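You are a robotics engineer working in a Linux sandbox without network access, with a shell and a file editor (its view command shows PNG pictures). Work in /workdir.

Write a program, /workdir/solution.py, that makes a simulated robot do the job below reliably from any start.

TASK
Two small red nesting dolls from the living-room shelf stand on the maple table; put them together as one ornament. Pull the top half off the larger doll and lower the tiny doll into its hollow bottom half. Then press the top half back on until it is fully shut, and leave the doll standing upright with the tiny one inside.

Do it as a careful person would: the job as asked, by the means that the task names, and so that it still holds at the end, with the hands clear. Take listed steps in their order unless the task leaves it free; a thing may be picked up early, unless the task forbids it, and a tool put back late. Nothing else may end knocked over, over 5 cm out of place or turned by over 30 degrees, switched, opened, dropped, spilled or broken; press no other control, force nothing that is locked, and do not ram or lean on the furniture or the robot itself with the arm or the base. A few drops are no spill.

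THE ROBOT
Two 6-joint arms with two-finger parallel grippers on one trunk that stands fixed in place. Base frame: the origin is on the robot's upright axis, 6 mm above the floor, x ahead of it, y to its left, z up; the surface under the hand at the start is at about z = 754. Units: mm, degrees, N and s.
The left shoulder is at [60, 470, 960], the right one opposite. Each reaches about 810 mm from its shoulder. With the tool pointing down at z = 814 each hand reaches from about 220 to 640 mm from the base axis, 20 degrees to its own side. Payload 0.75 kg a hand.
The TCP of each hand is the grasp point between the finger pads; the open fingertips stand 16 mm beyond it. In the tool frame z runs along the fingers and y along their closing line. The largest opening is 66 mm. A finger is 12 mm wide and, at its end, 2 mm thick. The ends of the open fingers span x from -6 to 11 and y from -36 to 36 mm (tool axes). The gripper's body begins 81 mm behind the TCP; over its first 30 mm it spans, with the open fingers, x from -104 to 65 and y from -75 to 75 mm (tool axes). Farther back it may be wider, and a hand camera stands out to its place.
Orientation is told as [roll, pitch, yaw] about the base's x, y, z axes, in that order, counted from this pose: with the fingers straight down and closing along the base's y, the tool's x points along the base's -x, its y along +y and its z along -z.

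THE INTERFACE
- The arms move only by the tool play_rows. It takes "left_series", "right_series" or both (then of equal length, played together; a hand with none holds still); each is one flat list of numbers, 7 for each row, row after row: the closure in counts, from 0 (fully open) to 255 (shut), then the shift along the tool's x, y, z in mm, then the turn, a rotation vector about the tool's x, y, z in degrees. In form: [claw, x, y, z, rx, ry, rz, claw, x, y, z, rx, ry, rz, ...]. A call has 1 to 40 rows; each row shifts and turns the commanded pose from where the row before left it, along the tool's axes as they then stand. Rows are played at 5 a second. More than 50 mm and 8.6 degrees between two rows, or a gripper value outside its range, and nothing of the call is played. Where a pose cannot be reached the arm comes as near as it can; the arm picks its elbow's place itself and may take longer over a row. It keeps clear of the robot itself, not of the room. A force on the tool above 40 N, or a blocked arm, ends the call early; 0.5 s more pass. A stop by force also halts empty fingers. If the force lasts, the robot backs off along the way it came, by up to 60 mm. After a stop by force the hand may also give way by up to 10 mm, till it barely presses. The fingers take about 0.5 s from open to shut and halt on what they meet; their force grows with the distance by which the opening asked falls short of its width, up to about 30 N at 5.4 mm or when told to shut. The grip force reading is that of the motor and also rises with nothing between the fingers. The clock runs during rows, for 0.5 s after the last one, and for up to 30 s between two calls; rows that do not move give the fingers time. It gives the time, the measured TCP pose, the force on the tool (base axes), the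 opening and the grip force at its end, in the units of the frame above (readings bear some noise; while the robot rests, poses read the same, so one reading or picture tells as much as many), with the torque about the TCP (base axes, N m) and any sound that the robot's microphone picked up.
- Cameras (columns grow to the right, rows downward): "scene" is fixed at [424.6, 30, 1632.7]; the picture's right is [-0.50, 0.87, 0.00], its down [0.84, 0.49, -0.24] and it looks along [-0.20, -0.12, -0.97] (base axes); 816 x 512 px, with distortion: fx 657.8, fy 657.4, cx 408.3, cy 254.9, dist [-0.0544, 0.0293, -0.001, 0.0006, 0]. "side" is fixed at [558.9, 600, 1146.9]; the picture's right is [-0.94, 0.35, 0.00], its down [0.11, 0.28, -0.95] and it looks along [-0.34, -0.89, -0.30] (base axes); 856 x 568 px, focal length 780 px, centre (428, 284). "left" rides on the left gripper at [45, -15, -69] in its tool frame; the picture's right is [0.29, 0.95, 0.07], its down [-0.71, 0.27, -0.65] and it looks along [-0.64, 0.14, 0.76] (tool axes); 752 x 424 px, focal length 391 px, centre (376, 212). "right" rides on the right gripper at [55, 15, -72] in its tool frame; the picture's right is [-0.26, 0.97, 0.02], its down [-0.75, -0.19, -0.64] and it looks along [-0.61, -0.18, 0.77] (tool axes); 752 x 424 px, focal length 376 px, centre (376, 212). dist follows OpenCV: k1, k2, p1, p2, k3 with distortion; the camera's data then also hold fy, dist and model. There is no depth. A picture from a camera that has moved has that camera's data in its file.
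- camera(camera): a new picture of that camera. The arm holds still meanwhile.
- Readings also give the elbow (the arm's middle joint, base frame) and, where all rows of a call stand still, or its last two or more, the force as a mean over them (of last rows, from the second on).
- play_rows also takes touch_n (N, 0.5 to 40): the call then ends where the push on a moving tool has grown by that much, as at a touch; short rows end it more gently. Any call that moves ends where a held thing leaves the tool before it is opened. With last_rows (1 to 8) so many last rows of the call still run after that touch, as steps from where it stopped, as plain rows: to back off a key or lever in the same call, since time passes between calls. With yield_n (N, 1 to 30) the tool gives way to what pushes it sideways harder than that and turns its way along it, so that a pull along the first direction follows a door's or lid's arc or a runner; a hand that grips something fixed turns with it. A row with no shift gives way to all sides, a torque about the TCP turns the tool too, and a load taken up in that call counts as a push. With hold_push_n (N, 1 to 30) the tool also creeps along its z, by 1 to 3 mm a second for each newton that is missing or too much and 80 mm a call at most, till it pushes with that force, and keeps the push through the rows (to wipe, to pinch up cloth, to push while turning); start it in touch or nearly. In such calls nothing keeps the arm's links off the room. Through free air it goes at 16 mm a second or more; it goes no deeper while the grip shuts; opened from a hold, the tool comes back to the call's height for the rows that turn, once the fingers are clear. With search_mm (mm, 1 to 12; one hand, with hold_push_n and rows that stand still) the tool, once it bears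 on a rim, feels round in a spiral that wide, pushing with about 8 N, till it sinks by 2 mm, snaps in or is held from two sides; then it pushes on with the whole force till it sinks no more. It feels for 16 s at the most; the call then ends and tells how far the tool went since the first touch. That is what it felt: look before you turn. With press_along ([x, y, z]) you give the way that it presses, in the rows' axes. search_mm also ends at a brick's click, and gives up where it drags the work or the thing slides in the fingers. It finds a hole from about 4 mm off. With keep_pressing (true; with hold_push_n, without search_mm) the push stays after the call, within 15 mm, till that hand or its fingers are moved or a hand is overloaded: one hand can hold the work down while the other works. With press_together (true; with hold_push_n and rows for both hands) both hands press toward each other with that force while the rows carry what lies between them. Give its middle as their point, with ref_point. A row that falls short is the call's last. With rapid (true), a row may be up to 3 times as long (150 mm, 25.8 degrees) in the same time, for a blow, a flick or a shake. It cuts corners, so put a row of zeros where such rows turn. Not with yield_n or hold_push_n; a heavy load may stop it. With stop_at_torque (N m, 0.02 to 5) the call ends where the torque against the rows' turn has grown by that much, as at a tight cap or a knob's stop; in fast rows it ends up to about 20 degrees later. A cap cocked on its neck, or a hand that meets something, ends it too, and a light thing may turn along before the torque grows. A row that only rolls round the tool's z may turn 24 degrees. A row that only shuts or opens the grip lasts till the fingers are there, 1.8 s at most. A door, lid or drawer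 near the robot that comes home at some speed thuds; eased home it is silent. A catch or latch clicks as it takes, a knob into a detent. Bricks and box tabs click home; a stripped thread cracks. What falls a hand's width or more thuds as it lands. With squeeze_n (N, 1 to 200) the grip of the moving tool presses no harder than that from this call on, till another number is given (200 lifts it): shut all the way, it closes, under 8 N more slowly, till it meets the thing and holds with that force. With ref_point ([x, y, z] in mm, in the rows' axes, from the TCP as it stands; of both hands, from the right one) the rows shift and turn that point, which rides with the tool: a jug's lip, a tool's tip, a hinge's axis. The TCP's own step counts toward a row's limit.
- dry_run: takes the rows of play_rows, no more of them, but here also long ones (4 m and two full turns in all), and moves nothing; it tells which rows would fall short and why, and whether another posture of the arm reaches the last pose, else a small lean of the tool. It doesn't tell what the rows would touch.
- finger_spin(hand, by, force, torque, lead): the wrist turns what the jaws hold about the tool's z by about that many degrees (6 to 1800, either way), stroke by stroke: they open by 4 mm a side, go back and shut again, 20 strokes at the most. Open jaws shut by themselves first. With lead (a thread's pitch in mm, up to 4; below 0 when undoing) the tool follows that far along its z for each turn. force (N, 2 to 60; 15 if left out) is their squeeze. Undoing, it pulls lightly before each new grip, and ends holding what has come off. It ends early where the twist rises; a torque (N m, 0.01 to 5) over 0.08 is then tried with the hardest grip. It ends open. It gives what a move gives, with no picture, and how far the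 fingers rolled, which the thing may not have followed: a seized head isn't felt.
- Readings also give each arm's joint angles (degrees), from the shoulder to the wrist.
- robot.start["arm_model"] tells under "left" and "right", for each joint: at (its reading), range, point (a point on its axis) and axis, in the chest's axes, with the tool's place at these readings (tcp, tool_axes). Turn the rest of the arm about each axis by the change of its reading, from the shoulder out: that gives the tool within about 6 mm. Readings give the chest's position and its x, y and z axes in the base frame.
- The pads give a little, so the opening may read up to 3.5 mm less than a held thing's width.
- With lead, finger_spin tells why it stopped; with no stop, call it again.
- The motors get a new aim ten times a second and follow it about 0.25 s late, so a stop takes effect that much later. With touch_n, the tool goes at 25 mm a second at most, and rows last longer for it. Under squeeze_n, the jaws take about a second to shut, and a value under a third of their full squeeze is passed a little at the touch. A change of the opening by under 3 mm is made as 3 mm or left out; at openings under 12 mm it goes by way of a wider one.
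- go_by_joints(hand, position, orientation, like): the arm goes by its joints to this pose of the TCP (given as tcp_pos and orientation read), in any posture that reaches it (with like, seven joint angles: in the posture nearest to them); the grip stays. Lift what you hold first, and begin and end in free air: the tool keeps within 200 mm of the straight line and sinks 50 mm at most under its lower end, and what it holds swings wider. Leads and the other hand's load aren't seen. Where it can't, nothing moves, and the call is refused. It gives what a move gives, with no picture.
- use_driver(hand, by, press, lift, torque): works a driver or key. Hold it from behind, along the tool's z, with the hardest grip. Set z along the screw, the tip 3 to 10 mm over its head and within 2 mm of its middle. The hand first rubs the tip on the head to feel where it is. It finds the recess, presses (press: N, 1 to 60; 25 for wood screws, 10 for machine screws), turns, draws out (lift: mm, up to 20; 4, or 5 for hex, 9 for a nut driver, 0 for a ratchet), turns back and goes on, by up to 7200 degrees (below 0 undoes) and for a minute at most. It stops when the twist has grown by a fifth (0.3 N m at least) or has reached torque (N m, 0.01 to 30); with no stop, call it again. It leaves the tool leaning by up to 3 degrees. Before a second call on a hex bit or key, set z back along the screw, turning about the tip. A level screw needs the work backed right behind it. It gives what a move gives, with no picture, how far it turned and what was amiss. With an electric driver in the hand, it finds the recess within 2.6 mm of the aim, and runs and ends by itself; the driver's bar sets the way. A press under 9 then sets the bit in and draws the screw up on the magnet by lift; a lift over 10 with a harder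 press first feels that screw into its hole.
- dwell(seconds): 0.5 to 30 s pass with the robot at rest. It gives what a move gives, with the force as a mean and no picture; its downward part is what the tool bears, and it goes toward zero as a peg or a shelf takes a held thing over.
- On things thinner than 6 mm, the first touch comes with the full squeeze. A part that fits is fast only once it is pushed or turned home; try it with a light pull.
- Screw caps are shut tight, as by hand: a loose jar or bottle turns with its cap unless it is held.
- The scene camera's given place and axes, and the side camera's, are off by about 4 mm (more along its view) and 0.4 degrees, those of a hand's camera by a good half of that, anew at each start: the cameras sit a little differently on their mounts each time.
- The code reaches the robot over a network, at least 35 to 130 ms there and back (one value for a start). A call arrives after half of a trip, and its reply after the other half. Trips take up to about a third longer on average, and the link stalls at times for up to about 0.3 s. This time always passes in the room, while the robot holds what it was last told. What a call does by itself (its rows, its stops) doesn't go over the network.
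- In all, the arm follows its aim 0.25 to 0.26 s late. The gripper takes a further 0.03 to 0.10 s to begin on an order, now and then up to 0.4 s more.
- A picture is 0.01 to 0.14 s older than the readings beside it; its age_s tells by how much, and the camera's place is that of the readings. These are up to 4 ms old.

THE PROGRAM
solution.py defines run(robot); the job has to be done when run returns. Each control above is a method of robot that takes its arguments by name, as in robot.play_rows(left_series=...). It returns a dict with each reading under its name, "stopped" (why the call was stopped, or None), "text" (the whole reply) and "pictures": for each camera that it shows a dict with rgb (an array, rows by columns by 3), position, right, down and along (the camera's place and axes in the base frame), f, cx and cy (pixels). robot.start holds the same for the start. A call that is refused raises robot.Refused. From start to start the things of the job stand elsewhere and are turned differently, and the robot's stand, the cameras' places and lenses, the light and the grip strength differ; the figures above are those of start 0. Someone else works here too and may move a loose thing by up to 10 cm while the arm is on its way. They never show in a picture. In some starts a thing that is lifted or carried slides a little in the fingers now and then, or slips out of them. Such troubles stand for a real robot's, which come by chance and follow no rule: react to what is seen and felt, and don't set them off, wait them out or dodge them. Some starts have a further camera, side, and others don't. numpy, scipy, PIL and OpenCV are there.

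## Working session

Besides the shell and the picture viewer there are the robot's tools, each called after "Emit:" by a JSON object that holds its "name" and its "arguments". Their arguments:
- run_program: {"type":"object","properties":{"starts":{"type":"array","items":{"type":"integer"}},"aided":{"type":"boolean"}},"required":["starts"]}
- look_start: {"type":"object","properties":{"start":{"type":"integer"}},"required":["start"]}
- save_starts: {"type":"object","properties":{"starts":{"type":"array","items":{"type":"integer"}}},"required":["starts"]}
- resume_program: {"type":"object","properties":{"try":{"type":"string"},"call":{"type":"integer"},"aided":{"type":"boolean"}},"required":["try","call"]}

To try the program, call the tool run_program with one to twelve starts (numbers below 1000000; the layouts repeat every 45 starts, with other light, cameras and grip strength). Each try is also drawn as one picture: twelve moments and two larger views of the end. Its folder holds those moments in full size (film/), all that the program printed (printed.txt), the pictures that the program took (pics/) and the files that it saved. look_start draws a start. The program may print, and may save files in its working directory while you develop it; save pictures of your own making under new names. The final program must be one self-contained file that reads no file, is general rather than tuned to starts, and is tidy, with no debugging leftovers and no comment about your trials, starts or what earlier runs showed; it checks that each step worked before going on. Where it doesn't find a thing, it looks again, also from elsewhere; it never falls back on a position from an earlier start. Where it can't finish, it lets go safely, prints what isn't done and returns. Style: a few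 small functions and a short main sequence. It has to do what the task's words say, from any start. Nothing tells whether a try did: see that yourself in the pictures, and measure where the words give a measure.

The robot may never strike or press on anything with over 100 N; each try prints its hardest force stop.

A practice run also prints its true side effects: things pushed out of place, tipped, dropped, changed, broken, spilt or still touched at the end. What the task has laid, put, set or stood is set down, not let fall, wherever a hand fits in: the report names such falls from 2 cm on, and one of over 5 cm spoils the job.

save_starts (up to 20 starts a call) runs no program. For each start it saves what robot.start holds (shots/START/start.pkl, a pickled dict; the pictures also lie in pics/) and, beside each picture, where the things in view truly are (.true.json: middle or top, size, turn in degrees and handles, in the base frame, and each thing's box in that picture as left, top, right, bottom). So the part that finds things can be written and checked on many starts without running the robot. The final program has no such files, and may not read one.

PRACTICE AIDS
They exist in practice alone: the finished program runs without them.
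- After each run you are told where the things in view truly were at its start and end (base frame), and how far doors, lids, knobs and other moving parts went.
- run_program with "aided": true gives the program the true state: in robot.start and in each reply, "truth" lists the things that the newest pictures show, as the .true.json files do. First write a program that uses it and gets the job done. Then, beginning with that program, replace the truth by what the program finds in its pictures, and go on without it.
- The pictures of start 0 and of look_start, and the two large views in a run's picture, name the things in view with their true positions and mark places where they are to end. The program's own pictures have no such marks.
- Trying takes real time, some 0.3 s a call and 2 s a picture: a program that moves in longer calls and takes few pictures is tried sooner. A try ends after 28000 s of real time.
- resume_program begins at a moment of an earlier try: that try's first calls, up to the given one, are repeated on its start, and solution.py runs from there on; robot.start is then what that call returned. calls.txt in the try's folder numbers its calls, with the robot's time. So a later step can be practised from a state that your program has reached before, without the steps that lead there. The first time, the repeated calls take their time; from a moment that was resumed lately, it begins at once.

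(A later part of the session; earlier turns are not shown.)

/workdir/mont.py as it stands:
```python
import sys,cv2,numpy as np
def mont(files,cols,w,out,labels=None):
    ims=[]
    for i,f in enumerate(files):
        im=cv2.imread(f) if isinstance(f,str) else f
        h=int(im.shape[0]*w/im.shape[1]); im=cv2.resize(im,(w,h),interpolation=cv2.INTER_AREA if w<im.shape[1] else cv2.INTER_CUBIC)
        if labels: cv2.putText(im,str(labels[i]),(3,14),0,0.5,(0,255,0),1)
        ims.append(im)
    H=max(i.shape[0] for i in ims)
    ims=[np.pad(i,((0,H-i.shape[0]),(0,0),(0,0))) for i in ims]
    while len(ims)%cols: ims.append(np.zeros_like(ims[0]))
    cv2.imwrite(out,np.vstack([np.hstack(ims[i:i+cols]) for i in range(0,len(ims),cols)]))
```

```bash
cd /workdir && cat src/3_arm.py src/4_plan.py
```

```text
# ---------------------------------------------------------------- moving

FLANGE = np.array([[0, 0, 1.0], [0, 1, 0], [-1, 0, 0]])
UPPER_ARM, FOREARM, HAND = np.array([59.55, 0, 300]), 300.0, 199.75
TIP = np.array([9.0, 0, 16])  # the fingertips' lower corner (tool axes)

# Per joint: the lead that its aim needs against weight and friction, and its N m per degree.
SAG = np.array([0, -0.65, 0.06, -0.1, -0.25, 0])
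FRICTION = np.array([0.18, 1.3, 0.38, 0.12, 0.19, 0.15])
STIFFNESS = np.array([3.8, 2.5, 5, 0.5, 4, 1])


def attitude(heading, pitch):
    """Axes of a tool that points along a heading, so far below level, with its camera beneath."""
    return turn("ZY", [heading, pitch]) @ FLANGE


class Arm:
    """One arm with its gripper and camera, steered joint by joint."""

    def __init__(self, robot, name):
        self.robot, self.name, self.reading = robot, name, robot.start
        self.side = 1 if name == "right" else -1
        self.mirror = np.array([self.side, 1, 1, self.side, 1, self.side])
        self.shoulder = np.array([60, -470.0 * self.side, 960])
        self.aim = self.home = self.pos, self.axes
        self.claw, self.sag, self.practice = 0, SAG.copy(), np.zeros(6)
        # How the room appears shifted and tilted to this arm, whose readings are not true.
        self.bias, self.tilt = np.zeros(3), LEVEL
        self.camera_shift = self.calibrate()

    @property
    def pos(self):
        return np.array(self.reading[self.name + "_tcp_pos"])

    @property
    def axes(self):
        return turn("xyz", self.reading[self.name + "_orientation"]) * [-1, 1, -1]

    @property
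    def width(self):
        return self.reading[self.name + "_grip_width"]

    @property
    def joints(self):
        return self.ik(self.pos, self.axes, np.delete(self.reading[self.name + "_joint angles"], 2))

    def fk(self, q):
        q = q * self.mirror
        upper = turn("ZY", q[:2])
        fore = upper @ turn("Y", q[2] - 90)
        hand = fore @ turn("XYX", q[3:])
        return self.shoulder + upper @ UPPER_ARM + FOREARM * fore[:, 0] + HAND * hand[:, 0], hand @ FLANGE

    def ik(self, p, R, like=None):
        """Joint angles for a pose, or the outstretched arm for one that is too far off."""
        wrist, upper = p - HAND * R[:, 2] - self.shoulder, norm(UPPER_ARM)
        far = min(norm(wrist), upper + FOREARM - 0.1)
        swing, lean, crook = np.degrees(np.arctan2([wrist[1], norm(wrist[:2]), UPPER_ARM[0]],
                                                   [wrist[0], wrist[2], UPPER_ARM[2]]))
        lift = lean - crook - np.degrees(np.arccos((upper**2 + far**2 - FOREARM**2) / (2 * upper * far)))
        elbow = crook + np.degrees(np.arccos((far**2 - upper**2 - FOREARM**2) / (2 * upper * FOREARM)))
        fore = turn("ZY", [swing, lift + elbow - 90])
        hand = Rotation.from_matrix(fore.T @ R @ FLANGE.T).as_euler("XYX", degrees=True)
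        q = np.r_[swing, lift, elbow, hand] * self.mirror
        flipped = np.r_[q[:3], q[3] % 360 - 180, -q[4], q[5] % 360 - 180]
        return flipped if like is not None and norm(flipped - like) < norm(q - like) else q

    def jacobian(self):
        """The TCP's mm per degree of each joint."""
        q = self.joints
        return np.array([self.fk(q + d)[0] - self.fk(q - d)[0] for d in 0.5 * np.eye(6)]).T

    def play(self, poses, **options):
        """Plays one row for each pose."""
        for first in range(0, len(poses), 40):
            rows = []
            for p, R in poses[first:first + 40]:
                at, axes = self.aim
                shift, spin = (axes.T @ (p - at)).round(1), rotvec(axes.T @ R).round(2)
                rows += [self.claw, *shift.tolist(), *spin.tolist()]
                self.aim = at + axes @ shift, axes @ matrix(spin)
            self.reading = self.robot.play_rows(**{self.name + "_series": rows}, **options)
            if self.reading["stopped"]:
                self.aim, self.practice = (self.pos, self.axes), np.zeros(6)
                raise Trouble(f"the {self.name} arm was stopped: {self.reading['stopped']}")

    def step(self, change, pace=10, push=0, free=True):
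        """Turns the joints by `change`, at `pace` mm a row, bearing down with `push` newtons.

        Moves through free air teach it how far each joint sags."""
        q = self.joints
        lead = self.sag + FRICTION * np.tanh(change / 0.05)
        load = -push * np.degrees(self.jacobian()[2]) / 1000 / STIFFNESS
        (p0, _), (p1, _) = self.fk(q + lead + load), self.fk(q + lead + load + change)
        count = int(max(norm(p1 - p0) / pace, norm(change) / 5)) + 1
        poses = []
        for t in np.linspace(0, 1, count + 1):
            p, R = self.fk(q + lead + load + t * change)
            poses.append((np.r_[p[:2], max(p[2], p0[2] + t * (p1[2] - p0[2]))], R))
        self.play(spaced([self.aim] + poses[count == 1:]) + poses[-1:])
        if free:
            moved = abs(change) > 0.1
            self.sag += moved * (q + change - self.joints) / np.minimum(self.practice + 1, 6)
            self.practice += moved

    def nudge(self, shift, **options):
        """A small shift that leaves the sticky shoulder joint where it is."""
        weights = np.array([0.5, 0, 0.7, 1, 1, 0])
        J = self.jacobian() * weights
        self.step(weights * (J.T @ np.linalg.solve(J @ J.T + 0.3 * LEVEL, shift)), **options)

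    def go(self, p, R, pace=30, **options):
        self.step(self.ik(p, R) - self.joints, pace, **options)

    def reach(self, p, R, within=0.9):
        """Goes to a pose nearby and corrects until the readings agree."""
        for _ in range(12):
            if norm(p - self.pos) > 5 or norm(rotvec(R.T @ self.axes)) > 2:
                self.go(p, R, 10)
            elif norm(p - self.pos) > within:
                self.nudge(p - self.pos)

    def open(self, width=66):
        self.claw = int(np.clip((66 - width) / 0.261, 0, 255))
        self.play([self.aim] * 2)

    def shut(self, force):
        self.claw = 255
        self.play([self.aim] * 2, squeeze_n=force)

    def calibrate(self):
        """The error in the camera's given place (tool axes), from how it sees the open fingers."""
        view, points, normals = View(self.reading["pictures"][self.name]), [], []
        for side, corner in product((-1, 1), (0, 1, 3)):
            a, b = (FINGER[corner:corner + 2] * [1, side, 1]) @ self.axes.T + self.pos
            points.append(a + np.linspace(0.15, 0.85, 10)[:, None] * (b - a))
            normals.append(side * unit(np.cross(b - a, points[-1] - view.eye)))
        points, normals = np.vstack(points), np.vstack(normals)
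        band = np.zeros(len(points), bool)
        shift = view.slide(points, normals, band, 35)
        for window in (16, 12, 8, 5, 3):
            miss, J, _ = view.edges(points + shift, normals, band, window)
            shift += robust_solve(J, miss, window, np.full(3, 0.05))
        return -self.axes.T @ shift

    def look(self):
        """A new picture from this hand, with its own fingers masked."""
        picture = self.robot.camera(camera=self.name)["pictures"][self.name]
        view = View(picture, self.axes @ self.camera_shift)
        finger = FINGER - [0, 33 - self.width / 2, 0]
        finger[[0, 4]] += [[1], [0.7]] * (finger[[0, 4]] - finger[[1, 3]])
        for side in (-1, 1):
            view.hide((finger * [1, side, 1]) @ self.axes.T + self.pos)
        return view


def spaced(poses):
    """The poses after the first, with more put in where one row would be too long."""
    filled = []
    for (p0, R0), (p1, R1) in zip(poses, poses[1:]):
        spin = rotvec(R0.T @ R1)
        count = int(max(norm(p1 - p0) / 45, norm(spin) / 8)) + 1
        filled += [(p0 + t * (p1 - p0), R0 @ matrix(t * spin)) for t in np.arange(1, count + 1) / count]
    return filled


# ---------------------------------------------------------------- planning

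WORKER_PITCH, HOLDER_PITCH = 44, 36
HEADINGS = range(-120, 121, 5)
# Discs (distance behind the fingertips, radius) that cover a hand, and the worker's low parts.
WHOLE_HAND = np.array([(0, 26), (30, 42), (75, 72), (115, 60)])
LOW_PARTS = np.array([(0, 20), (25, 24), (60, 14), (100, 18)])
# Where the two arms' reaches overlap.
MEETING_PLACES = list(product((400, 450, 500), (-80, -40, 0, 40, 80)))

Plan = namedtuple("Plan", "cost worker holder place heading holder_heading")


def footprint(place, heading, shape):
    return np.c_[place[:2] - shape[:, :1] * turn("z", heading)[:2, 0], shape[:, 1]]


def disc(place, radius):
    return np.array([[*place[:2], radius]])


def crowding(a, b):
    """A cost that grows as two sets of discs come closer than 20 mm."""
    gap = (norm(a[:, None, :2] - b[:, :2], axis=2) - a[:, 2:] - b[:, 2]).min(initial=20)
    return (2 - gap / 10) ** 2


def strain(arm, place, heading, pitch):
    """A cost that grows as a grip nears the end of the arm's reach or of its joints' ranges."""
    R = attitude(heading, pitch)
    p = place + 20 * UP - R @ TIP
    far, q = norm(p - HAND * R[:, 2] - arm.shoulder), abs(arm.ik(p, R))
    excess = np.maximum(0, [(far - 560) / 18, (far - 590) / 3, (280 - far) / 15, (25 - q[4]) / 10,
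                            (q[4] - 85) / 5, (q[3] - 120) / 10, (q[5] - 150) / 5])
    return excess @ excess + (heading / 100) ** 2


def easiest_heading(worker, place, things, holder_hand):
    """Cost and heading of the worker's best grip at a place, among things and the other hand."""
    return min((strain(worker, place, heading, WORKER_PITCH)
                + crowding(footprint(place, heading, LOW_PARTS), things)
                + crowding(footprint(place, heading, WHOLE_HAND), holder_hand), heading)
               for heading in HEADINGS)


def plan_at(place, worker, holder, tiny):
    """The best way for the hands to face each other at a place, their cameras' views crossing."""
    plans = []
    for heading in HEADINGS:
        facing = heading - 150 * worker.side
        if facing in HEADINGS:
            cost = (strain(worker, place, heading, WORKER_PITCH)
                    + strain(holder, place, facing, HOLDER_PITCH)
                    + crowding(footprint(place, heading, LOW_PARTS), disc(tiny, 9))
                    + crowding(footprint(place, facing, WHOLE_HAND), disc(tiny, 12)))
            plans.append((cost, heading, facing))
    cost, heading, facing = min(plans)
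    cost += easiest_heading(worker, tiny, disc(place, 17), footprint(place, facing, WHOLE_HAND))[0]
    return Plan(cost, worker, holder, place, heading, facing)


def make_plan(arms, doll, tiny):
    """Who does what, and where: at the doll's own place, unless that is cramped or out of reach."""
    plans = []
    for place in [doll] + [np.r_[xy, doll[2]] for xy in MEETING_PLACES]:
        detour = 0 if place is doll else 6 + norm(place - doll) / 100
        if all(detour < plan.cost for plan in plans):
            options = [plan_at(place, *pair, tiny) for pair in (arms, arms[::-1])]
            plans += [plan._replace(cost=plan.cost + detour) for plan in options]
    return min(plans, key=lambda plan: plan.cost)
```

```bash
cd /workdir && cat src/5_job.py src/dbg.py ov.py
```

```text
# ---------------------------------------------------------------- the job

USUAL_SIZE, USUAL_TABLE = 55.5, 760.0
GOOD_FIT = 0.45


def tip_pose(fit, R, height, back):
    """The tool's pose with the fingertips' corner so far up a part's axis and back from it."""
    return fit.p + fit.R @ (height * UP - back * unit(R[:, 2] * FLAT) - R @ TIP), fit.R @ R


class Job:
    """What is known of the dolls, and the steps that are taken with them."""

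    def __init__(self, robot):
        self.robot, self.arms = robot, [Arm(robot, "left"), Arm(robot, "right")]
        self.holder, self.worker = self.arms
        self.size, self.sized = USUAL_SIZE, False  # the larger doll's height
        self.places, self.plan, self.home = {}, None, None
        self.held, self.cup = {}, {}  # per arm: its load in its tool's axes; the cup as it sees it

    def survey(self, view, parts):
        """The places of those of these parts that a picture shows."""
        found = {}
        for head, diameter in view.heads(USUAL_TABLE + 30):
            for part in parts:
                if (part is TINY) == (diameter < 0.38 * self.size):
                    found.setdefault(part, head - 30 * UP)
        return found

    def find(self, *parts):
        found = self.survey(View(self.robot.camera(camera="scene")["pictures"]["scene"]), parts)
        if len(found) < len(parts):
            raise Trouble("not found")
        self.places.update(found)

    def see(self, arm, part, guess, doubt):
        """Finds a part with a hand's camera. Returns its fit and the camera's place."""
        view = arm.look()
        fit = view.fit(part, self.size, guess.p, guess.R, doubt)
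        if fit.score < GOOD_FIT:
            raise Trouble(f"the {arm.name} camera does not show the {part.name} where it should be")
        return fit, view.eye

    def girth(self, part, height):
        """What the fingers read when they lightly hold a part so far above its base."""
        tall = self.size * part.scale
        return 2 * tall * np.interp(max(part.low + (height + 0.5) / tall, 0.35), HEIGHTS, RADII) - 0.7

    def take(self, arm, part, heading):
        """Closes in on a standing part, looking anew at each stage, and grips it."""
        if arm is self.holder:
            pitch, height, back = HOLDER_PITCH, max(SEAM * self.size - 20, 4), 1
        else:
            heights = {DOLL: SEAM * self.size + 3, TOP: 4, TINY: 0.55 * TINY.scale * self.size}
            pitch, height, back = WORKER_PITCH, heights[part], -0.5
        R = attitude(heading, pitch)
        fit = Fit(0, self.places[part] + arm.bias, arm.tilt)
        arm.open()
        arm.go(*tip_pose(fit, attitude(heading, pitch + 12), 75, 80))
        fit, _ = self.see(arm, part, fit, 45)
        arm.open(self.girth(part, 0) + 17)
        arm.reach(*tip_pose(fit, R, height + 15, 40), 4)
        far, far_eye = self.see(arm, part, fit, 20)
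        arm.reach(*tip_pose(far, R, height + 3, 0), 2)
        fit, eye = self.see(arm, part, far, 10)
        if not self.sized:
            loom = (far.p - far_eye) - (fit.p - eye)
            scale = np.clip((eye - far_eye) @ loom / (loom @ loom), 0.88, 1.12)
            self.size, fit = self.size * scale, fit._replace(p=eye + (fit.p - eye) * scale)
        for _ in range(3):
            arm.reach(*tip_pose(fit, R, height, back))
            fit, _ = self.see(arm, part, fit, 5)
            if norm(tip_pose(fit, R, height, back)[0] - arm.pos) < 1.3:
                break
        arm.bias, arm.tilt = fit.p - self.places[part], fit.R
        arm.shut(6)
        if abs(arm.width - self.girth(part, height)) > 2.5:
            raise Trouble(f"the {arm.name} hand has no good hold of the {part.name}")
        if part is DOLL:
            self.size, self.sized = self.size * arm.width / self.girth(part, height), True
        arm.shut(12 if part is TINY else 200)
        self.held[arm] = Fit(1, arm.axes.T @ (fit.p - arm.pos), arm.axes.T @ fit.R)

    def load(self, arm):
        """Where a hand's load is by its readings."""
        held = self.held[arm]
        return Fit(held.score, arm.pos + arm.axes @ held.p, arm.axes @ held.R)

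    def check_load(self, arm, part, view):
        """Sees how the load now sits in the fingers."""
        fit = view.fit(part, self.size, *self.load(arm)[1:], 6)
        if fit.score < GOOD_FIT:
            raise Trouble(f"the {part.name} has slipped in the {arm.name} hand")
        self.held[arm] = Fit(fit.score, arm.axes.T @ (fit.p - arm.pos), arm.axes.T @ fit.R)
        return fit

    def carry(self, place, heading, lift):
        """Lifts the worker's load and brings it over a place."""
        arm = self.worker
        arm.go(arm.pos + (place[2] + arm.bias[2] + lift - self.load(arm).p[2]) * UP, arm.axes, 8)
        R = arm.tilt @ attitude(heading, WORKER_PITCH)
        arm.go(place + arm.bias + lift * UP - R @ self.held[arm].p, R, 20)

    def set_down(self, part, place):
        """Lowers the worker's load until it stands at a place."""
        arm = self.worker
        spot = place + arm.bias - arm.axes @ self.held[arm].p
        R = arm.axes
        arm.reach(spot + 8 * UP, R, 2)
        arm.go(spot - 3 * UP, R, 3, free=False)
        self.places[part] = place

    def let_go(self, arm):
        """Opens the fingers a little and backs the hand away."""
        self.held.pop(arm, None)
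        arm.open(arm.width + 14)
        arm.go(arm.pos - 30 * arm.axes[:, 2] + 10 * UP, arm.axes, 5)
        arm.go(arm.pos - 30 * arm.axes[:, 2] + 20 * UP, arm.axes, 15)

    def holder_hand(self):
        return footprint(self.plan.place, self.plan.holder_heading, WHOLE_HAND)

    def heading_at(self, place, *parts):
        things = np.vstack([disc(self.places[part], 17 * part.scale) for part in parts])
        return easiest_heading(self.worker, place, things, self.holder_hand())

    def open_doll(self):
        self.find(DOLL, TINY)
        self.home = self.places[DOLL]
        self.plan = plan = make_plan(self.arms, self.home, self.places[TINY])
        self.worker, self.holder = worker, holder = plan.worker, plan.holder
        if plan.place is self.home:
            self.take(worker, DOLL, plan.heading)
        else:
            self.take(worker, DOLL, easiest_heading(worker, self.home, disc(self.places[TINY], 11), np.zeros((0, 3)))[1])
            self.carry(plan.place, plan.heading, 45)
            self.set_down(DOLL, plan.place)
        self.take(holder, DOLL, plan.holder_heading)
        self.cup[worker] = doll = self.check_load(worker, DOLL, worker.look())
        self.pull()
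        self.held[worker] = self.held[worker]._replace(p=self.held[worker].p + self.held[worker].R[:, 2] * SEAM * self.size)
        if self.offset(TOP)[2] < 6:
            raise Trouble("the top did not come off")

    def pull(self):
        worker, holder = self.worker, self.holder
        seat, R, stand = worker.pos, worker.axes, (holder.pos, holder.axes)
        for lift in range(6, 90, 4):
            worker.go(seat + lift * UP, R, 4, free=False)
            if worker.pos[2] - seat[2] > holder.pos[2] - stand[0][2] + 6:
                break
        worker.reach(seat + UP * max(14, worker.pos[2] - seat[2]), R, 3)
        holder.reach(*stand, 2)

    def park_top(self):
        spots = [self.home + turn("z", angle)[:, 0] * r for angle in range(0, 360, 30) for r in (60, 90)]
        costs = [self.heading_at(spot, DOLL, TINY)[0]
                 + crowding(disc(spot, 17), footprint(self.plan.place, self.plan.heading, LOW_PARTS))
                 + crowding(disc(spot, 40), disc(self.places[TINY], 11)) for spot in spots]
        spot = spots[np.argmin(costs)]
        self.carry(spot, self.heading_at(spot, DOLL, TINY)[1], 45)
        self.set_down(TOP, spot)
        self.let_go(self.worker)

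    def offset(self, part):
        """How far the base of the worker's load is from the middle of the cup's seam.

        Each hand's camera counts mostly across its own line of sight."""
        seam = SEAM * self.size * UP
        weights, total = np.zeros((3, 3)), np.zeros(3)
        for arm in (self.worker, self.holder):
            view = arm.look()
            if arm is self.worker:
                load = self.check_load(arm, part, view)
                cup = view.fit(CUP, self.size, self.cup[arm].p, self.cup[arm].R, 6)
                if cup.score < 0.3:
                    cup = self.cup[arm]
            else:
                cup = self.check_load(arm, CUP, view)
                load = view.fit(part, self.size, cup.p + cup.R @ (seam + offset), cup.R @ lean, 6)
                if load.score < 0.3:
                    break
            offset, lean = cup.R.T @ (load.p - cup.p) - seam, cup.R.T @ load.R
            sight = cup.R.T @ unit(load.p - view.eye)
            weight = LEVEL - 0.95 * np.outer(sight, sight)
            weights, total = weights + weight, total + weight @ offset
            print("   ", arm.name, offset, rotvec(lean)[:2], "%.2f %.2f" % (load.score, cup.score), end="")  # DEBUG
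        print(" =", np.linalg.solve(weights, total))  # DEBUG
        return np.linalg.solve(weights, total)

    def hover(self, part, height, within):
        """Centres the worker's load over the cup, its base so far above the seam."""
        arm = self.worker
        for _ in range(5):
            miss = self.offset(part) - height * UP
            if norm(miss * [1, 1, 0.5]) < within:
                return
            arm.reach(arm.pos - miss, arm.axes, 0.7 * within)
        raise Trouble(f"the {part.name} could not be centred over the bottom half")

    def bring(self, part, height):
        """Carries the worker's load over the cup, its base so far above the seam."""
        arm, cup = self.worker, self.cup[self.worker]
        lift = SEAM * self.size + height
        self.carry(self.plan.place - 35 * turn("z", self.plan.heading)[:, 0], self.plan.heading, max(lift, 45))
        R = cup.R @ attitude(self.plan.heading, WORKER_PITCH)
        arm.reach(cup.p + lift * UP - R @ self.held[arm].p, R, 2)

    def nest_tiny(self):
        self.take(self.worker, TINY, self.heading_at(self.places[TINY], DOLL, TOP)[1])
        self.bring(TINY, 10)
        self.hover(TINY, 7, 1.5)
        arm = self.worker
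        spot, R = arm.pos, arm.axes
        room = (arm.pos + R @ TIP - self.load(arm).p)[2] + 7 - LIP * self.size - 3
        arm.reach(spot - 8 * UP, R, 1.5)
        arm.go(spot - room * UP, R, 3, free=False)
        self.let_go(arm)
        self.holder.look()

    def put_top_on(self):
        arm = self.worker
        self.take(arm, TOP, self.heading_at(self.places[TOP], DOLL)[1])
        self.bring(TOP, 22)
        self.hover(TOP, 19, 2.5)
        self.hover(TOP, 7, 1.2)
        for _ in range(15):
            miss = self.offset(TOP)
            if miss[2] < LIP * self.size - 1:
                break
            arm.nudge(0.5 * UP - miss, free=False)
        for force in range(5, 36, 5):
            arm.step(np.zeros(6), push=force, free=False)
            if self.offset(TOP)[2] < 0.4:
                break
        arm.step(np.zeros(6), free=False)

    def finish(self):
        self.let_go(self.holder)
        self.let_go(self.worker)
        for arm in self.arms:
            arm.go(*arm.home)


def run(robot):
    job = Job(robot)
    try:
        job.open_doll()
        job.park_top()
        job.nest_tiny()
        job.put_top_on()
        job.finish()
    except Trouble as trouble:
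        print("not done:", trouble)


# ======== development logging only
import pickle as _pk, traceback as _tb
np.set_printoptions(precision=1, suppress=True, linewidth=200, floatmode='fixed')
_LOG = []; _print = print; _TXT = []
def print(*a, end='\n'):
    s = ' '.join(map(str, a)) + end; _TXT.append(s)
def _truth(t):
    return ' '.join('%s%s/%d' % (x['name'][:3], [int(c) for c in x['centre']], x.get('tilt', -1)) for x in t or [] if 'doll' in x['name'])
def _wrap(cls, name, fn):
    old = getattr(cls, name); setattr(cls, name, lambda s, *a, **k: fn(old, s, *a, **k))
def _play(old, s, poses, **k):
    try: old(s, poses, **k)
    finally:
        r = s.reading
        print('      .', s.name[0], r['time_s'], s.pos, 'lead', s.ik(*s.aim, s.joints) - s.joints, 'w', s.width, 'F', np.array(r[s.name + '_force']).round().astype(int))
        if r.get('heard'): print('  HEARD', r['heard'], r['time_s'])
def _view(old, s, picture, shift=0):
    old(s, picture, shift); s.log = dict(pic=picture, shift=shift, hide=[], fits=[], n=len(_LOG), truth=_TR[0]); _LOG.append(s.log)
    print('      . pic', s.log['n'], _truth(_TR[0]))
def _hide(old, s, c): s.log['hide'].append(c); old(s, c)
def _fit(old, s, part, size, p, R, doubt):
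    f = old(s, part, size, p, R, doubt); s.log['fits'].append((tuple(part), size, p, R, doubt, tuple(f)))
    print('      . fit', part.name, '%.2f' % f.score, f.p, 'moved', f.p - p, 'tilt', rotvec(f.R)[:2], 'H %.1f' % size); return f
def _stage(name):
    def fn(old, s, *a, **k):
        print(' >', name, *[x.name if hasattr(x, 'name') else np.round(x, 1) for x in a if not callable(x)]); r = old(s, *a, **k)
        if name == 'take': print('   took H %.1f w %.1f' % (s.size, a[0].width), 'bias', a[0].bias)
        return r
    return fn
_TR = [None]
_wrap(Arm, 'play', _play); _wrap(View, '__init__', _view); _wrap(View, 'hide', _hide); _wrap(View, 'fit', _fit)
for _n in 'take pull set_down hover let_go finish press seat find right'.split():
    if hasattr(Job, _n): _wrap(Job, _n, _stage(_n))
class _Robot:
    def __init__(s, r): s._r = r
    def __getattr__(s, k): return getattr(s._r, k)
    def camera(s, **k):
        r = s._r.camera(**k); _TR[0] = r.get('truth'); return r
_run = run
def run(robot):
    try: _run(_Robot(robot))
    except Exception: print(_tb.format_exc())
    T = ''.join(_TXT); open('log.txt', 'w').write(T); _pk.dump(_LOG, open('log.pkl', 'wb'))
    _print('\n'.join(l for l in T.split('\n') if l and (l[0] != ' ' or l.startswith('  HEARD') or l.startswith('  File')))[-900:])
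for f in ('1_head','2_vis'): exec(open('/workdir/src/%s.py'%f).read())
from mont import mont
import glob,sys,pickle
def draw(m,v,fits,half=None):
    im=cv2.resize(m['pic']['rgb'][...,::-1].copy(),None,fx=2,fy=2,interpolation=cv2.INTER_CUBIC);U=[]
    for part,H,f in fits:
        P,N,line=outline(v.eye,Part(*part),H,f[1],f[2]);e,J,seen=v.edges(P,N,line,3);U.append(v.project(P))
        for u,x,s in zip(U[-1],e,seen): cv2.circle(im,tuple(map(int,np.clip(np.round(u*2+.5),-9999,9999))),1,(255,0,0) if not s else (0,255,0) if abs(x)<1.1 else (0,0,255),-1)
    if U and min(f[2][0] for f in fits)>.3 or len(U)>1: U=np.vstack(U)*2;c=(U.min(0)+U.max(0))/2;r=half or int(np.clip(np.ptp(U,axis=0).max()*.6,80,520))
    else: c=np.array([752,424]);r=520
    return cv2.warpAffine(im,np.float64([[1,0,r-c[0]//1],[0,1,r-c[1]//1]]),(2*r,2*r))[::-1,::-1].copy()
def hv(m):
    v=View(m['pic'],m['shift'])
    for c in m['hide']: v.hide(c)
    return v
def pics(run):
    a,_,b=run.partition('.');return pickle.load(open(sorted(glob.glob('/workdir/runs/%s_start%s/log.pkl'%(a.zfill(3),b or '*')))[-1],'rb'))
if __name__=='__main__':
    ims=[];L=[]
    for spec in sys.argv[1:]:
        run,_,sel=spec.partition('@');M=list(enumerate(pics(run)))
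        if sel: M=[M[i] for i in eval('np.r_[%s]'%sel) if i<len(M)]
        for i,m in M:
            F=m['fits'];ims.append(draw(m,hv(m),[(f[0],f[1],f[5]) for f in F]));L.append('%s %d %s'%(run,i,' '.join('%.2f'%f[5][0] for f in F)))
    c=min(len(ims),4 if len(ims)<=8 else 6 if len(ims)<=24 else 8);mont(ims,c,min(500,1560//c),'pics/m.png',L)
```

```bash
cd /workdir && ls runs | tail -8; grep -v '^      \.' runs/028_start5/log.txt | cut -c1-170; echo; tail -25 runs/028_start2/log.txt | cut -c1-190
```

```text
025_start5
026_start2
026_start5
027_start5
028_start0
028_start2
028_start5
028_start6
 > find larger doll tiny doll
 > take right larger doll 75
   took H 58.9 w 31.6 bias [-5.1 -8.9  3.0]
 > take left larger doll -75
   took H 59.1 w 32.8 bias [ -2.9 -16.9   8.5]
 > pull
  HEARD pop 52.5
    right [-2.1 -0.8 12.6] [-0.6  1.0] 0.85 0.50      . pic 13 sec[444, 92, 781]/1 sma[366, 51, 785]/0 top[443, 93, 820]/1
    left [ 0.0 -0.1 11.8] [0.1 1.1] 0.49 0.54 = [-0.9  1.4 11.7]
 > set_down top half [490.3  22.4 760.0]
 > let_go right
 > take right tiny doll 0
   took H 59.1 w 19.2 bias [ 5.2 -4.3  6.1]
 > hover tiny doll 7 1.5
    right [ 0.4  3.2 11.1] [1.1 0.2] 0.76 0.55      . pic 19 sec[444, 92, 781]/1 sma[444, 95, 823]/0 top[489, 12, 782]/0
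    left [1.0 2.5 9.6] [3.9 0.1] 0.67 0.73 = [ 0.6  3.8 10.1]
    right [-0.7 -1.1  8.2] [1.3 0.9] 0.80 0.69      . pic 21 sec[444, 92, 781]/1 sma[444, 91, 820]/2 top[489, 12, 782]/0
    left [-0.0 -3.0  6.9] [4.1 1.5] 0.70 0.74 = [-0.7 -0.9  7.4]
 > let_go right
 > take right top half 30
   took H 59.1 w 31.2 bias [-4.1 -7.7  4.2]
 > hover top half 19 2.5
    right [-1.7  2.3 22.6] [-4.2 -0.2] 0.84 0.53      . pic 28 sec[444, 91, 782]/5 sma[443, 89, 790]/5 top[443, 94, 830]/1
    left [ 2.3 -0.8 20.5] [-2.4  0.1] 0.54 0.55 = [-0.1  4.4 20.4]
    right [-2.3 -3.4 20.8] [-6.0  3.2] 0.85 0.57      . pic 30 sec[444, 91, 782]/5 sma[443, 89, 790]/5 top[443, 89, 827]/1
    left [ 0.4 -3.8 18.3] [-4.6  1.8] 0.56 0.63 = [-0.8 -1.0 18.5]
 > hover top half 7 1.2
    right [-2.6 -4.1 21.4] [-5.5  2.7] 0.83 0.57      . pic 32 sec[444, 91, 782]/5 sma[443, 89, 790]/5 top[443, 89, 827]/1
    left [ 0.0 -2.5 18.2] [-4.8  1.9] 0.52 0.63 = [-0.7 -0.8 18.7]
    right [-2.2 -4.0  8.8] [-5.1  2.1] 0.74 0.45      . pic 34 sec[445, 92, 782]/5 sma[444, 90, 790]/5 top[444, 91, 816]/1
    left [-0.2 -1.1  6.1] [-4.3  1.1] 0.53 0.59 = [-0.5 -0.6  6.6]
    right [-3.1 -3.8  7.4] [-4.0 -1.4] 0.74 0.47      . pic 36 sec[445, 92, 782]/5 sma[444, 90, 790]/5 top[444, 91, 816]/1
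    left [-0.4 -0.3  5.8] [-4.0  0.6] 0.55 0.58 = [-0.9  0.1  5.8]
    right [-1.2 -5.0  5.0] [-0.1 -4.7] 0.82 0.49      . pic 38 sec[445, 92, 781]/2 sma[443, 91, 790]/2 top[445, 90, 813]/3
    left [ 2.3 -1.9  3.5] [-0.6 -1.4] 0.53 0.50 = [ 1.3 -0.6  3.5]
    right [-1.2 -4.7  5.5] [ 0.6 -6.2] 0.83 0.49      . pic 40 sec[446, 93, 781]/3 sma[445, 92, 790]/3 top[446, 92, 812]/4
    left [ 2.6 -1.7  3.5] [ 0.2 -2.3] 0.54 0.50 = [ 1.5 -0.2  3.7]
    right [ 0.5 -3.0  5.2] [-0.5 -1.7] 0.79 0.49      . pic 42 sec[446, 94, 781]/2 sma[445, 92, 790]/2 top[447, 92, 812]/4
    left [ 2.6 -2.0  3.6] [ 0.2 -2.1] 0.56 0.53 = [ 1.9 -0.6  3.9]
    right [ 0.7 -2.5  5.4] [-0.2 -1.9] 0.83 0.52      . pic 44 sec[447, 94, 781]/2 sma[445, 93, 790]/2 top[447, 93, 812]/4
    left [ 2.5 -0.8  3.7] [-0.0 -2.8] 0.57 0.54 = [ 2.1 -0.1  4.0]
    right [ 1.1 -1.3  5.2] [-0.7 -2.2] 0.82 0.49      . pic 46 sec[447, 94, 781]/2 sma[445, 93, 790]/2 top[447, 94, 813]/4
    left [ 3.1 -0.5  4.0] [-0.4 -3.3] 0.55 0.58 = [2.3 0.8 4.1]
    right [ 1.3 -1.2  5.1] [-0.6 -1.8] 0.82 0.48      . pic 48 sec[447, 94, 781]/2 sma[445, 93, 790]/2 top[447, 94, 813]/4
    left [ 3.2 -0.7  4.0] [-0.4 -3.0] 0.53 0.52 = [2.4 0.6 4.1]
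    right [ 1.2 -1.2  5.0] [-0.8 -1.6] 0.84 0.55      . pic 50 sec[447, 94, 781]/2 sma[445, 93, 790]/2 top[447, 94, 813]/4
    left [ 3.2 -0.6  4.1] [-1.0 -2.4] 0.52 0.56 = [2.4 0.7 4.1]
    right [ 1.4 -0.6  4.7] [-1.3 -1.6] 0.83 0.55      . pic 52 sec[446, 94, 781]/2 sma[445, 93, 790]/2 top[447, 94, 812]/4
    left [ 3.0 -0.5  4.0] [-1.0 -2.5] 0.56 0.55 = [2.3 0.8 4.0]
    right [ 1.5 -0.2  4.6] [-1.1 -1.4] 0.83 0.49      . pic 54 sec[446, 94, 781]/2 sma[445, 92, 790]/2 top[447, 94, 812]/4
    left [ 3.1 -0.2  4.0] [-0.8 -2.3] 0.54 0.53 = [2.3 1.1 3.9]
    right [ 1.2 -0.4  4.8] [-1.1 -1.5] 0.83 0.50      . pic 56 sec[446, 94, 781]/2 sma[445, 92, 790]/2 top[447, 95, 812]/4
    left [ 2.9 -0.0  3.9] [-0.7 -2.3] 0.54 0.51 = [2.2 1.3 4.0]
    right [ 0.9 -0.7  5.1] [-0.6 -1.6] 0.86 0.50      . pic 58 sec[446, 94, 781]/2 sma[445, 92, 790]/2 top[447, 95, 812]/4
    left [1.7 4.5 2.9] [-0.1 -0.4] 0.37 0.54 = [2.6 2.7 3.4]
    right [ 1.1 -0.1  4.3] [-0.9 -0.3] 0.85 0.53      . pic 60 sec[445, 92, 781]/2 sma[443, 91, 789]/2 top[445, 93, 812]/3
    left [ 3.4 -0.9  3.3] [ 0.3 -0.9] 0.56 0.54 = [2.2 1.6 3.4]
    right [ 0.8 -0.4  4.5] [-0.6 -0.4] 0.82 0.48      . pic 62 sec[445, 92, 781]/2 sma[443, 91, 789]/2 top[445, 93, 812]/3
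    left [ 3.6 -1.5  3.1] [ 1.0 -0.9] 0.56 0.58 = [2.0 1.5 3.4]
    right [ 1.1 -0.0  4.2] [-0.5  0.1] 0.85 0.56      . pic 64 sec[445, 92, 781]/2 sma[443, 91, 789]/2 top[445, 93, 812]/3
    left [ 3.6 -1.8  3.0] [ 1.5 -0.6] 0.56 0.66 = [2.1 1.3 3.2]
    right [ 0.6 -0.8  4.6] [-0.4  0.0] 0.84 0.55      . pic 66 sec[445, 92, 781]/2 sma[443, 91, 789]/2 top[445, 93, 812]/2
    left [ 4.0 -2.6  3.0] [ 1.5 -0.5] 0.57 0.61 = [2.0 1.3 3.3]
    right [1.3 0.3 3.6] [-0.9  0.9] 0.88 0.57      . pic 68 sec[445, 92, 781]/2 sma[443, 91, 789]/2 top[445, 93, 812]/2
    left [ 4.5 -3.2  2.8] [1.6 0.3] 0.56 0.59 = [2.2 1.3 3.0]
    right [ 1.1 -0.2  3.6] [-1.3  2.4] 0.77 0.52      . pic 70 sec[445, 92, 781]/2 sma[443, 91, 789]/2 top[446, 93, 812]/1
    left [ 4.1 -3.0  2.4] [1.8 2.2] 0.55 0.62 = [2.1 1.1 2.7]
  HEARD snap 198.1
    right [-1.1 -1.8  0.9] [-3.2  2.5] 0.67 0.49      . pic 72 sec[445, 93, 780]/1 sma[444, 92, 789]/1 top[445, 93, 808]/1
not done: the bottom half has slipped in the left hand

      . fit larger doll 0.85 [413.6  52.4 754.2] moved [-1.7 -7.6 -7.3] tilt [-2.6 -3.8] H 56.1
      . r 40.0 [410.0  46.4 777.9] lead [ 0.1  0.5 -0.2 -0.0 -0.3  0.1] w 49.0 F [ -9 -13   7]
      . pic 9 sec[406, 70, 772]/0 sma[292, -84, 777]/0 top[406, 70, 800]/0
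      . fit larger doll 0.74 [413.0  54.3 755.3] moved [-0.6  1.9  1.2] tilt [-2.6 -3.7] H 56.1
      . pic 10 sec[406, 70, 772]/0 sma[292, -84, 777]/0 top[406, 70, 800]/0
      . fit larger doll 0.74 [413.0  54.3 755.4] moved [-0.0  0.0  0.0] tilt [-2.6 -3.7] H 56.1
      . r 43.1 [410.7  46.1 777.9] lead [ 0.2  0.6 -0.1  1.0 -0.0 -0.8] w 32.0 F [ -8 -11   9]
      . r 44.1 [410.7  46.1 777.9] lead [ 0.2  0.6 -0.1  0.7 -0.1 -0.6] w 31.7 F [ -7 -12   9]
   took H 57.0 w 31.7 bias [ -0.5 -17.4  -4.6]
      . pic 11 sec[406, 70, 772]/0 sma[292, -84, 777]/0 top[406, 70, 800]/0
      . fit larger doll 0.71 [421.3  81.3 768.4] moved [-0.6 -2.6 -0.7] tilt [-3.1  1.9] H 57.0
 > pull
      . l 45.7 [420.9  90.9 818.0] lead [-0.0 -2.3  0.2 -0.0 -0.0  0.2] w 29.2 F [  9  -7 -15]
      . l 47.3 [423.0  89.2 829.8] lead [ 0.0 -1.5 -0.3 -0.0  0.2 -0.0] w 29.2 F [ 1 -2 -9]
  HEARD pop 47.3
      . pic 12 sec[405, 72, 773]/3 sma[292, -84, 777]/0 top[408, 68, 813]/2
      . fit top half 0.80 [424.2  81.9 807.4] moved [ 0.5 -0.3 -0.6] tilt [-0.7  2.8] H 57.0
      . fit bottom half 0.69 [418.7  83.1 770.4] moved [-2.6  1.8  2.1] tilt [-1.7  2.9] H 57.0
    left [ 3.7 -2.3 11.4] [ 1.0 -0.0] 0.80 0.69      . pic 13 sec[405, 72, 773]/3 sma[292, -84, 777]/0 top[408, 68, 813]/2
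      . fit bottom half 0.69 [413.0  59.9 755.7] moved [0.0 5.5 0.4] tilt [-0.2 -2.9] H 57.0
      . fit top half 0.72 [413.3  57.0 794.1] moved [-1.5 -0.6  1.1] tilt [-0.4 -3.6] H 57.0
    right [ 2.2 -3.0 12.6] [-0.1 -0.7] 0.72 0.69 = [ 3.0 -1.3 12.4]
      . l 49.5 [423.4  88.7 839.6] lead [-0.0 -1.6  0.1  0.7 -0.1 -0.9] w 29.2 F [ 5 -3 -8]
      . l 58.4 [300.1 160.9 843.2] lead [0.0 0.0 0.0 0.0 0.0 0.0] w 0.0 F [-2  5 -2]
not done: the left arm was stopped: stopped in row 40 (left hand): the held thing left the tool; the commanded pose is now the measured one
```

```bash
cd /workdir && ls runs/028_start2 runs/028_start2/film; tail -12 runs/028_start2/calls.txt | cut -c1-300; tail -12 runs/028_start0/log.txt | cut -c1-190; grep ' pic ' runs/028_start0/log.txt runs/028_start6/log.txt | cut -c1-150
```

```text
runs/028_start2:
calls.txt
film
film.png
log.pkl
log.txt
pics
printed.txt
solution.py

runs/028_start2/film:
00_0s.png
01_0s.png
02_9s.png
03_15s.png
04_22s.png
05_32s.png
06_32s.png
07_38s.png
08_43s.png
09_49s.png
10_58s.png
11_58s.png
21 40.0 s play_rows
22 40.1 s camera
23 40.4 s camera
24 43.1 s play_rows
25 44.1 s play_rows
26 44.1 s camera
27 45.7 s play_rows
28 47.3 s play_rows
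29 47.4 s camera
30 47.7 s camera
31 49.5 s play_rows
32 58.4 s play_rows
      . r 84.9 [ 276.7 -116.0  818.3] lead [  1.0   6.4   0.6 -11.3  -0.1  13.1] w 38.8 F [1 0 5]
      . r 86.3 [ 277.8 -116.5  819.1] lead [  1.2   7.1   0.6 -12.5   0.2  14.3] w 38.8 F [1 4 6]
      . r 87.9 [ 277.6 -116.9  818.9] lead [  1.3   7.8   0.7 -13.9   0.1  16.1] w 38.8 F [1 0 6]
      . r 89.2 [ 278.3 -116.4  819.1] lead [  1.4   8.4   0.6 -14.6   0.3  16.9] w 38.8 F [1 3 6]
      . r 90.8 [ 278.3 -115.8  819.1] lead [  1.5   9.0   0.7 -15.8   0.3  18.4] w 38.8 F [1 3 6]
      . r 92.1 [ 277.3 -116.9  819.0] lead [  1.5   9.6   0.8 -17.6  -0.0  20.3] w 38.8 F [1 2 5]
      . r 93.6 [ 276.8 -115.5  817.8] lead [  1.7  10.2   1.0 -19.3   0.2  22.4] w 38.8 F [0 4 5]
      . r 95.2 [ 277.4 -115.9  819.1] lead [  1.7  10.8   0.9 -19.9   0.2  23.2] w 38.8 F [2 4 6]
      . r 96.5 [ 276.7 -115.8  818.5] lead [  1.8  11.5   0.9 -21.3   0.2  24.8] w 38.8 F [1 4 6]
      . pic 15 sec[479, -5, 769]/0 sma[287, -172, 774]/0 top[416, -58, 771]/0
      . fit tiny doll 0.00 [ 326.6 -111.7  748.0] moved [0.0 0.0 0.0] tilt [1.4 0.6] H 59.0
not done: the right camera does not show the tiny doll where it should be
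runs/028_start0/log.txt:      . pic 0 
runs/028_start0/log.txt:      . pic 1 
runs/028_start0/log.txt:      . pic 2 sec[480, -5, 769]/0 sma[337, -116, 774]/0 top[480, -5, 797]/0
runs/028_start0/log.txt:      . pic 3 sec[480, -5, 769]/0 sma[337, -116, 774]/0 top[480, -5, 797]/0
runs/028_start0/log.txt:      . pic 4 sec[480, -5, 769]/0 sma[337, -116, 774]/0 top[480, -5, 797]/0
runs/028_start0/log.txt:      . pic 5 sec[480, -5, 769]/0 sma[337, -116, 774]/0 top[480, -5, 797]/0
runs/028_start0/log.txt:      . pic 6 sec[480, -5, 769]/0 sma[337, -116, 774]/0 top[480, -5, 797]/0
runs/028_start0/log.txt:      . pic 7 sec[479, -5, 769]/0 sma[337, -116, 774]/0 top[479, -4, 798]/0
runs/028_start0/log.txt:      . pic 8 sec[479, -5, 769]/0 sma[337, -116, 774]/0 top[479, -4, 798]/0
runs/028_start0/log.txt:      . pic 9 sec[479, -5, 769]/0 sma[337, -116, 774]/0 top[479, -4, 798]/0
runs/028_start0/log.txt:      . pic 10 sec[479, -5, 769]/0 sma[337, -116, 774]/0 top[479, -4, 798]/0
runs/028_start0/log.txt:      . pic 11 sec[479, -5, 769]/0 sma[337, -116, 774]/0 top[479, -4, 798]/0
runs/028_start0/log.txt:      . pic 12 sec[479, -5, 769]/0 sma[337, -116, 774]/0 top[480, -4, 812]/1
runs/028_start0/log.txt:    right [-0.2  0.4 15.5] [1.1 0.9] 0.78 0.65      . pic 13 sec[479, -5, 769]/0 sma[337, -116, 774]/0 top[480, -4, 812]/1
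runs/028_start0/log.txt:      . pic 14 sec[479, -5, 769]/0 sma[337, -116, 774]/0 top[416, -58, 771]/0
runs/028_start0/log.txt:      . pic 15 sec[479, -5, 769]/0 sma[287, -172, 774]/0 top[416, -58, 771]/0
runs/028_start6/log.txt:      . pic 0 
runs/028_start6/log.txt:      . pic 1 
runs/028_start6/log.txt:      . pic 2 sec[473, 72, 766]/0 sma[381, 7, 770]/0 top[473, 72, 793]/0
runs/028_start6/log.txt:      . pic 3 sec[473, 72, 766]/0 sma[381, 7, 770]/0 top[473, 72, 793]/0
runs/028_start6/log.txt:      . pic 4 sec[473, 72, 766]/0 sma[381, 7, 770]/0 top[473, 72, 793]/0
runs/028_start6/log.txt:      . pic 5 sec[473, 72, 766]/0 sma[381, 7, 770]/0 top[473, 72, 793]/0
runs/028_start6/log.txt:      . pic 6 sec[473, 72, 766]/0 sma[381, 7, 770]/0 top[473, 72, 793]/0
runs/028_start6/log.txt:      . pic 7 sec[474, 72, 766]/0 sma[381, 7, 770]/0 top[474, 72, 793]/0
runs/028_start6/log.txt:      . pic 8 sec[474, 72, 766]/0 sma[381, 7, 770]/0 top[474, 72, 793]/0
runs/028_start6/log.txt:      . pic 9 sec[474, 72, 766]/0 sma[381, 7, 770]/0 top[474, 72, 793]/0
runs/028_start6/log.txt:      . pic 10 sec[474, 72, 766]/0 sma[381, 7, 770]/0 top[474, 71, 793]/0
runs/028_start6/log.txt:      . pic 11 sec[474, 72, 766]/0 sma[381, 7, 770]/0 top[474, 71, 794]/0
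runs/028_start6/log.txt:      . pic 12 sec[474, 71, 766]/0 sma[381, 7, 770]/0 top[475, 71, 804]/0
runs/028_start6/log.txt:    right [ 0.8 -2.1 12.1] [ 0.2 -0.3] 0.81 0.71      . pic 13 sec[474, 71, 766]/0 sma[381, 7, 770]/0 top[475, 71, 804]/0
runs/028_start6/log.txt:      . pic 14 sec[474, 72, 766]/0 sma[402, -75, 770]/0 top[556, 30, 767]/0
runs/028_start6/log.txt:      . pic 15 sec[474, 72, 766]/0 sma[402, -75, 770]/0 top[556, 30, 767]/0
```

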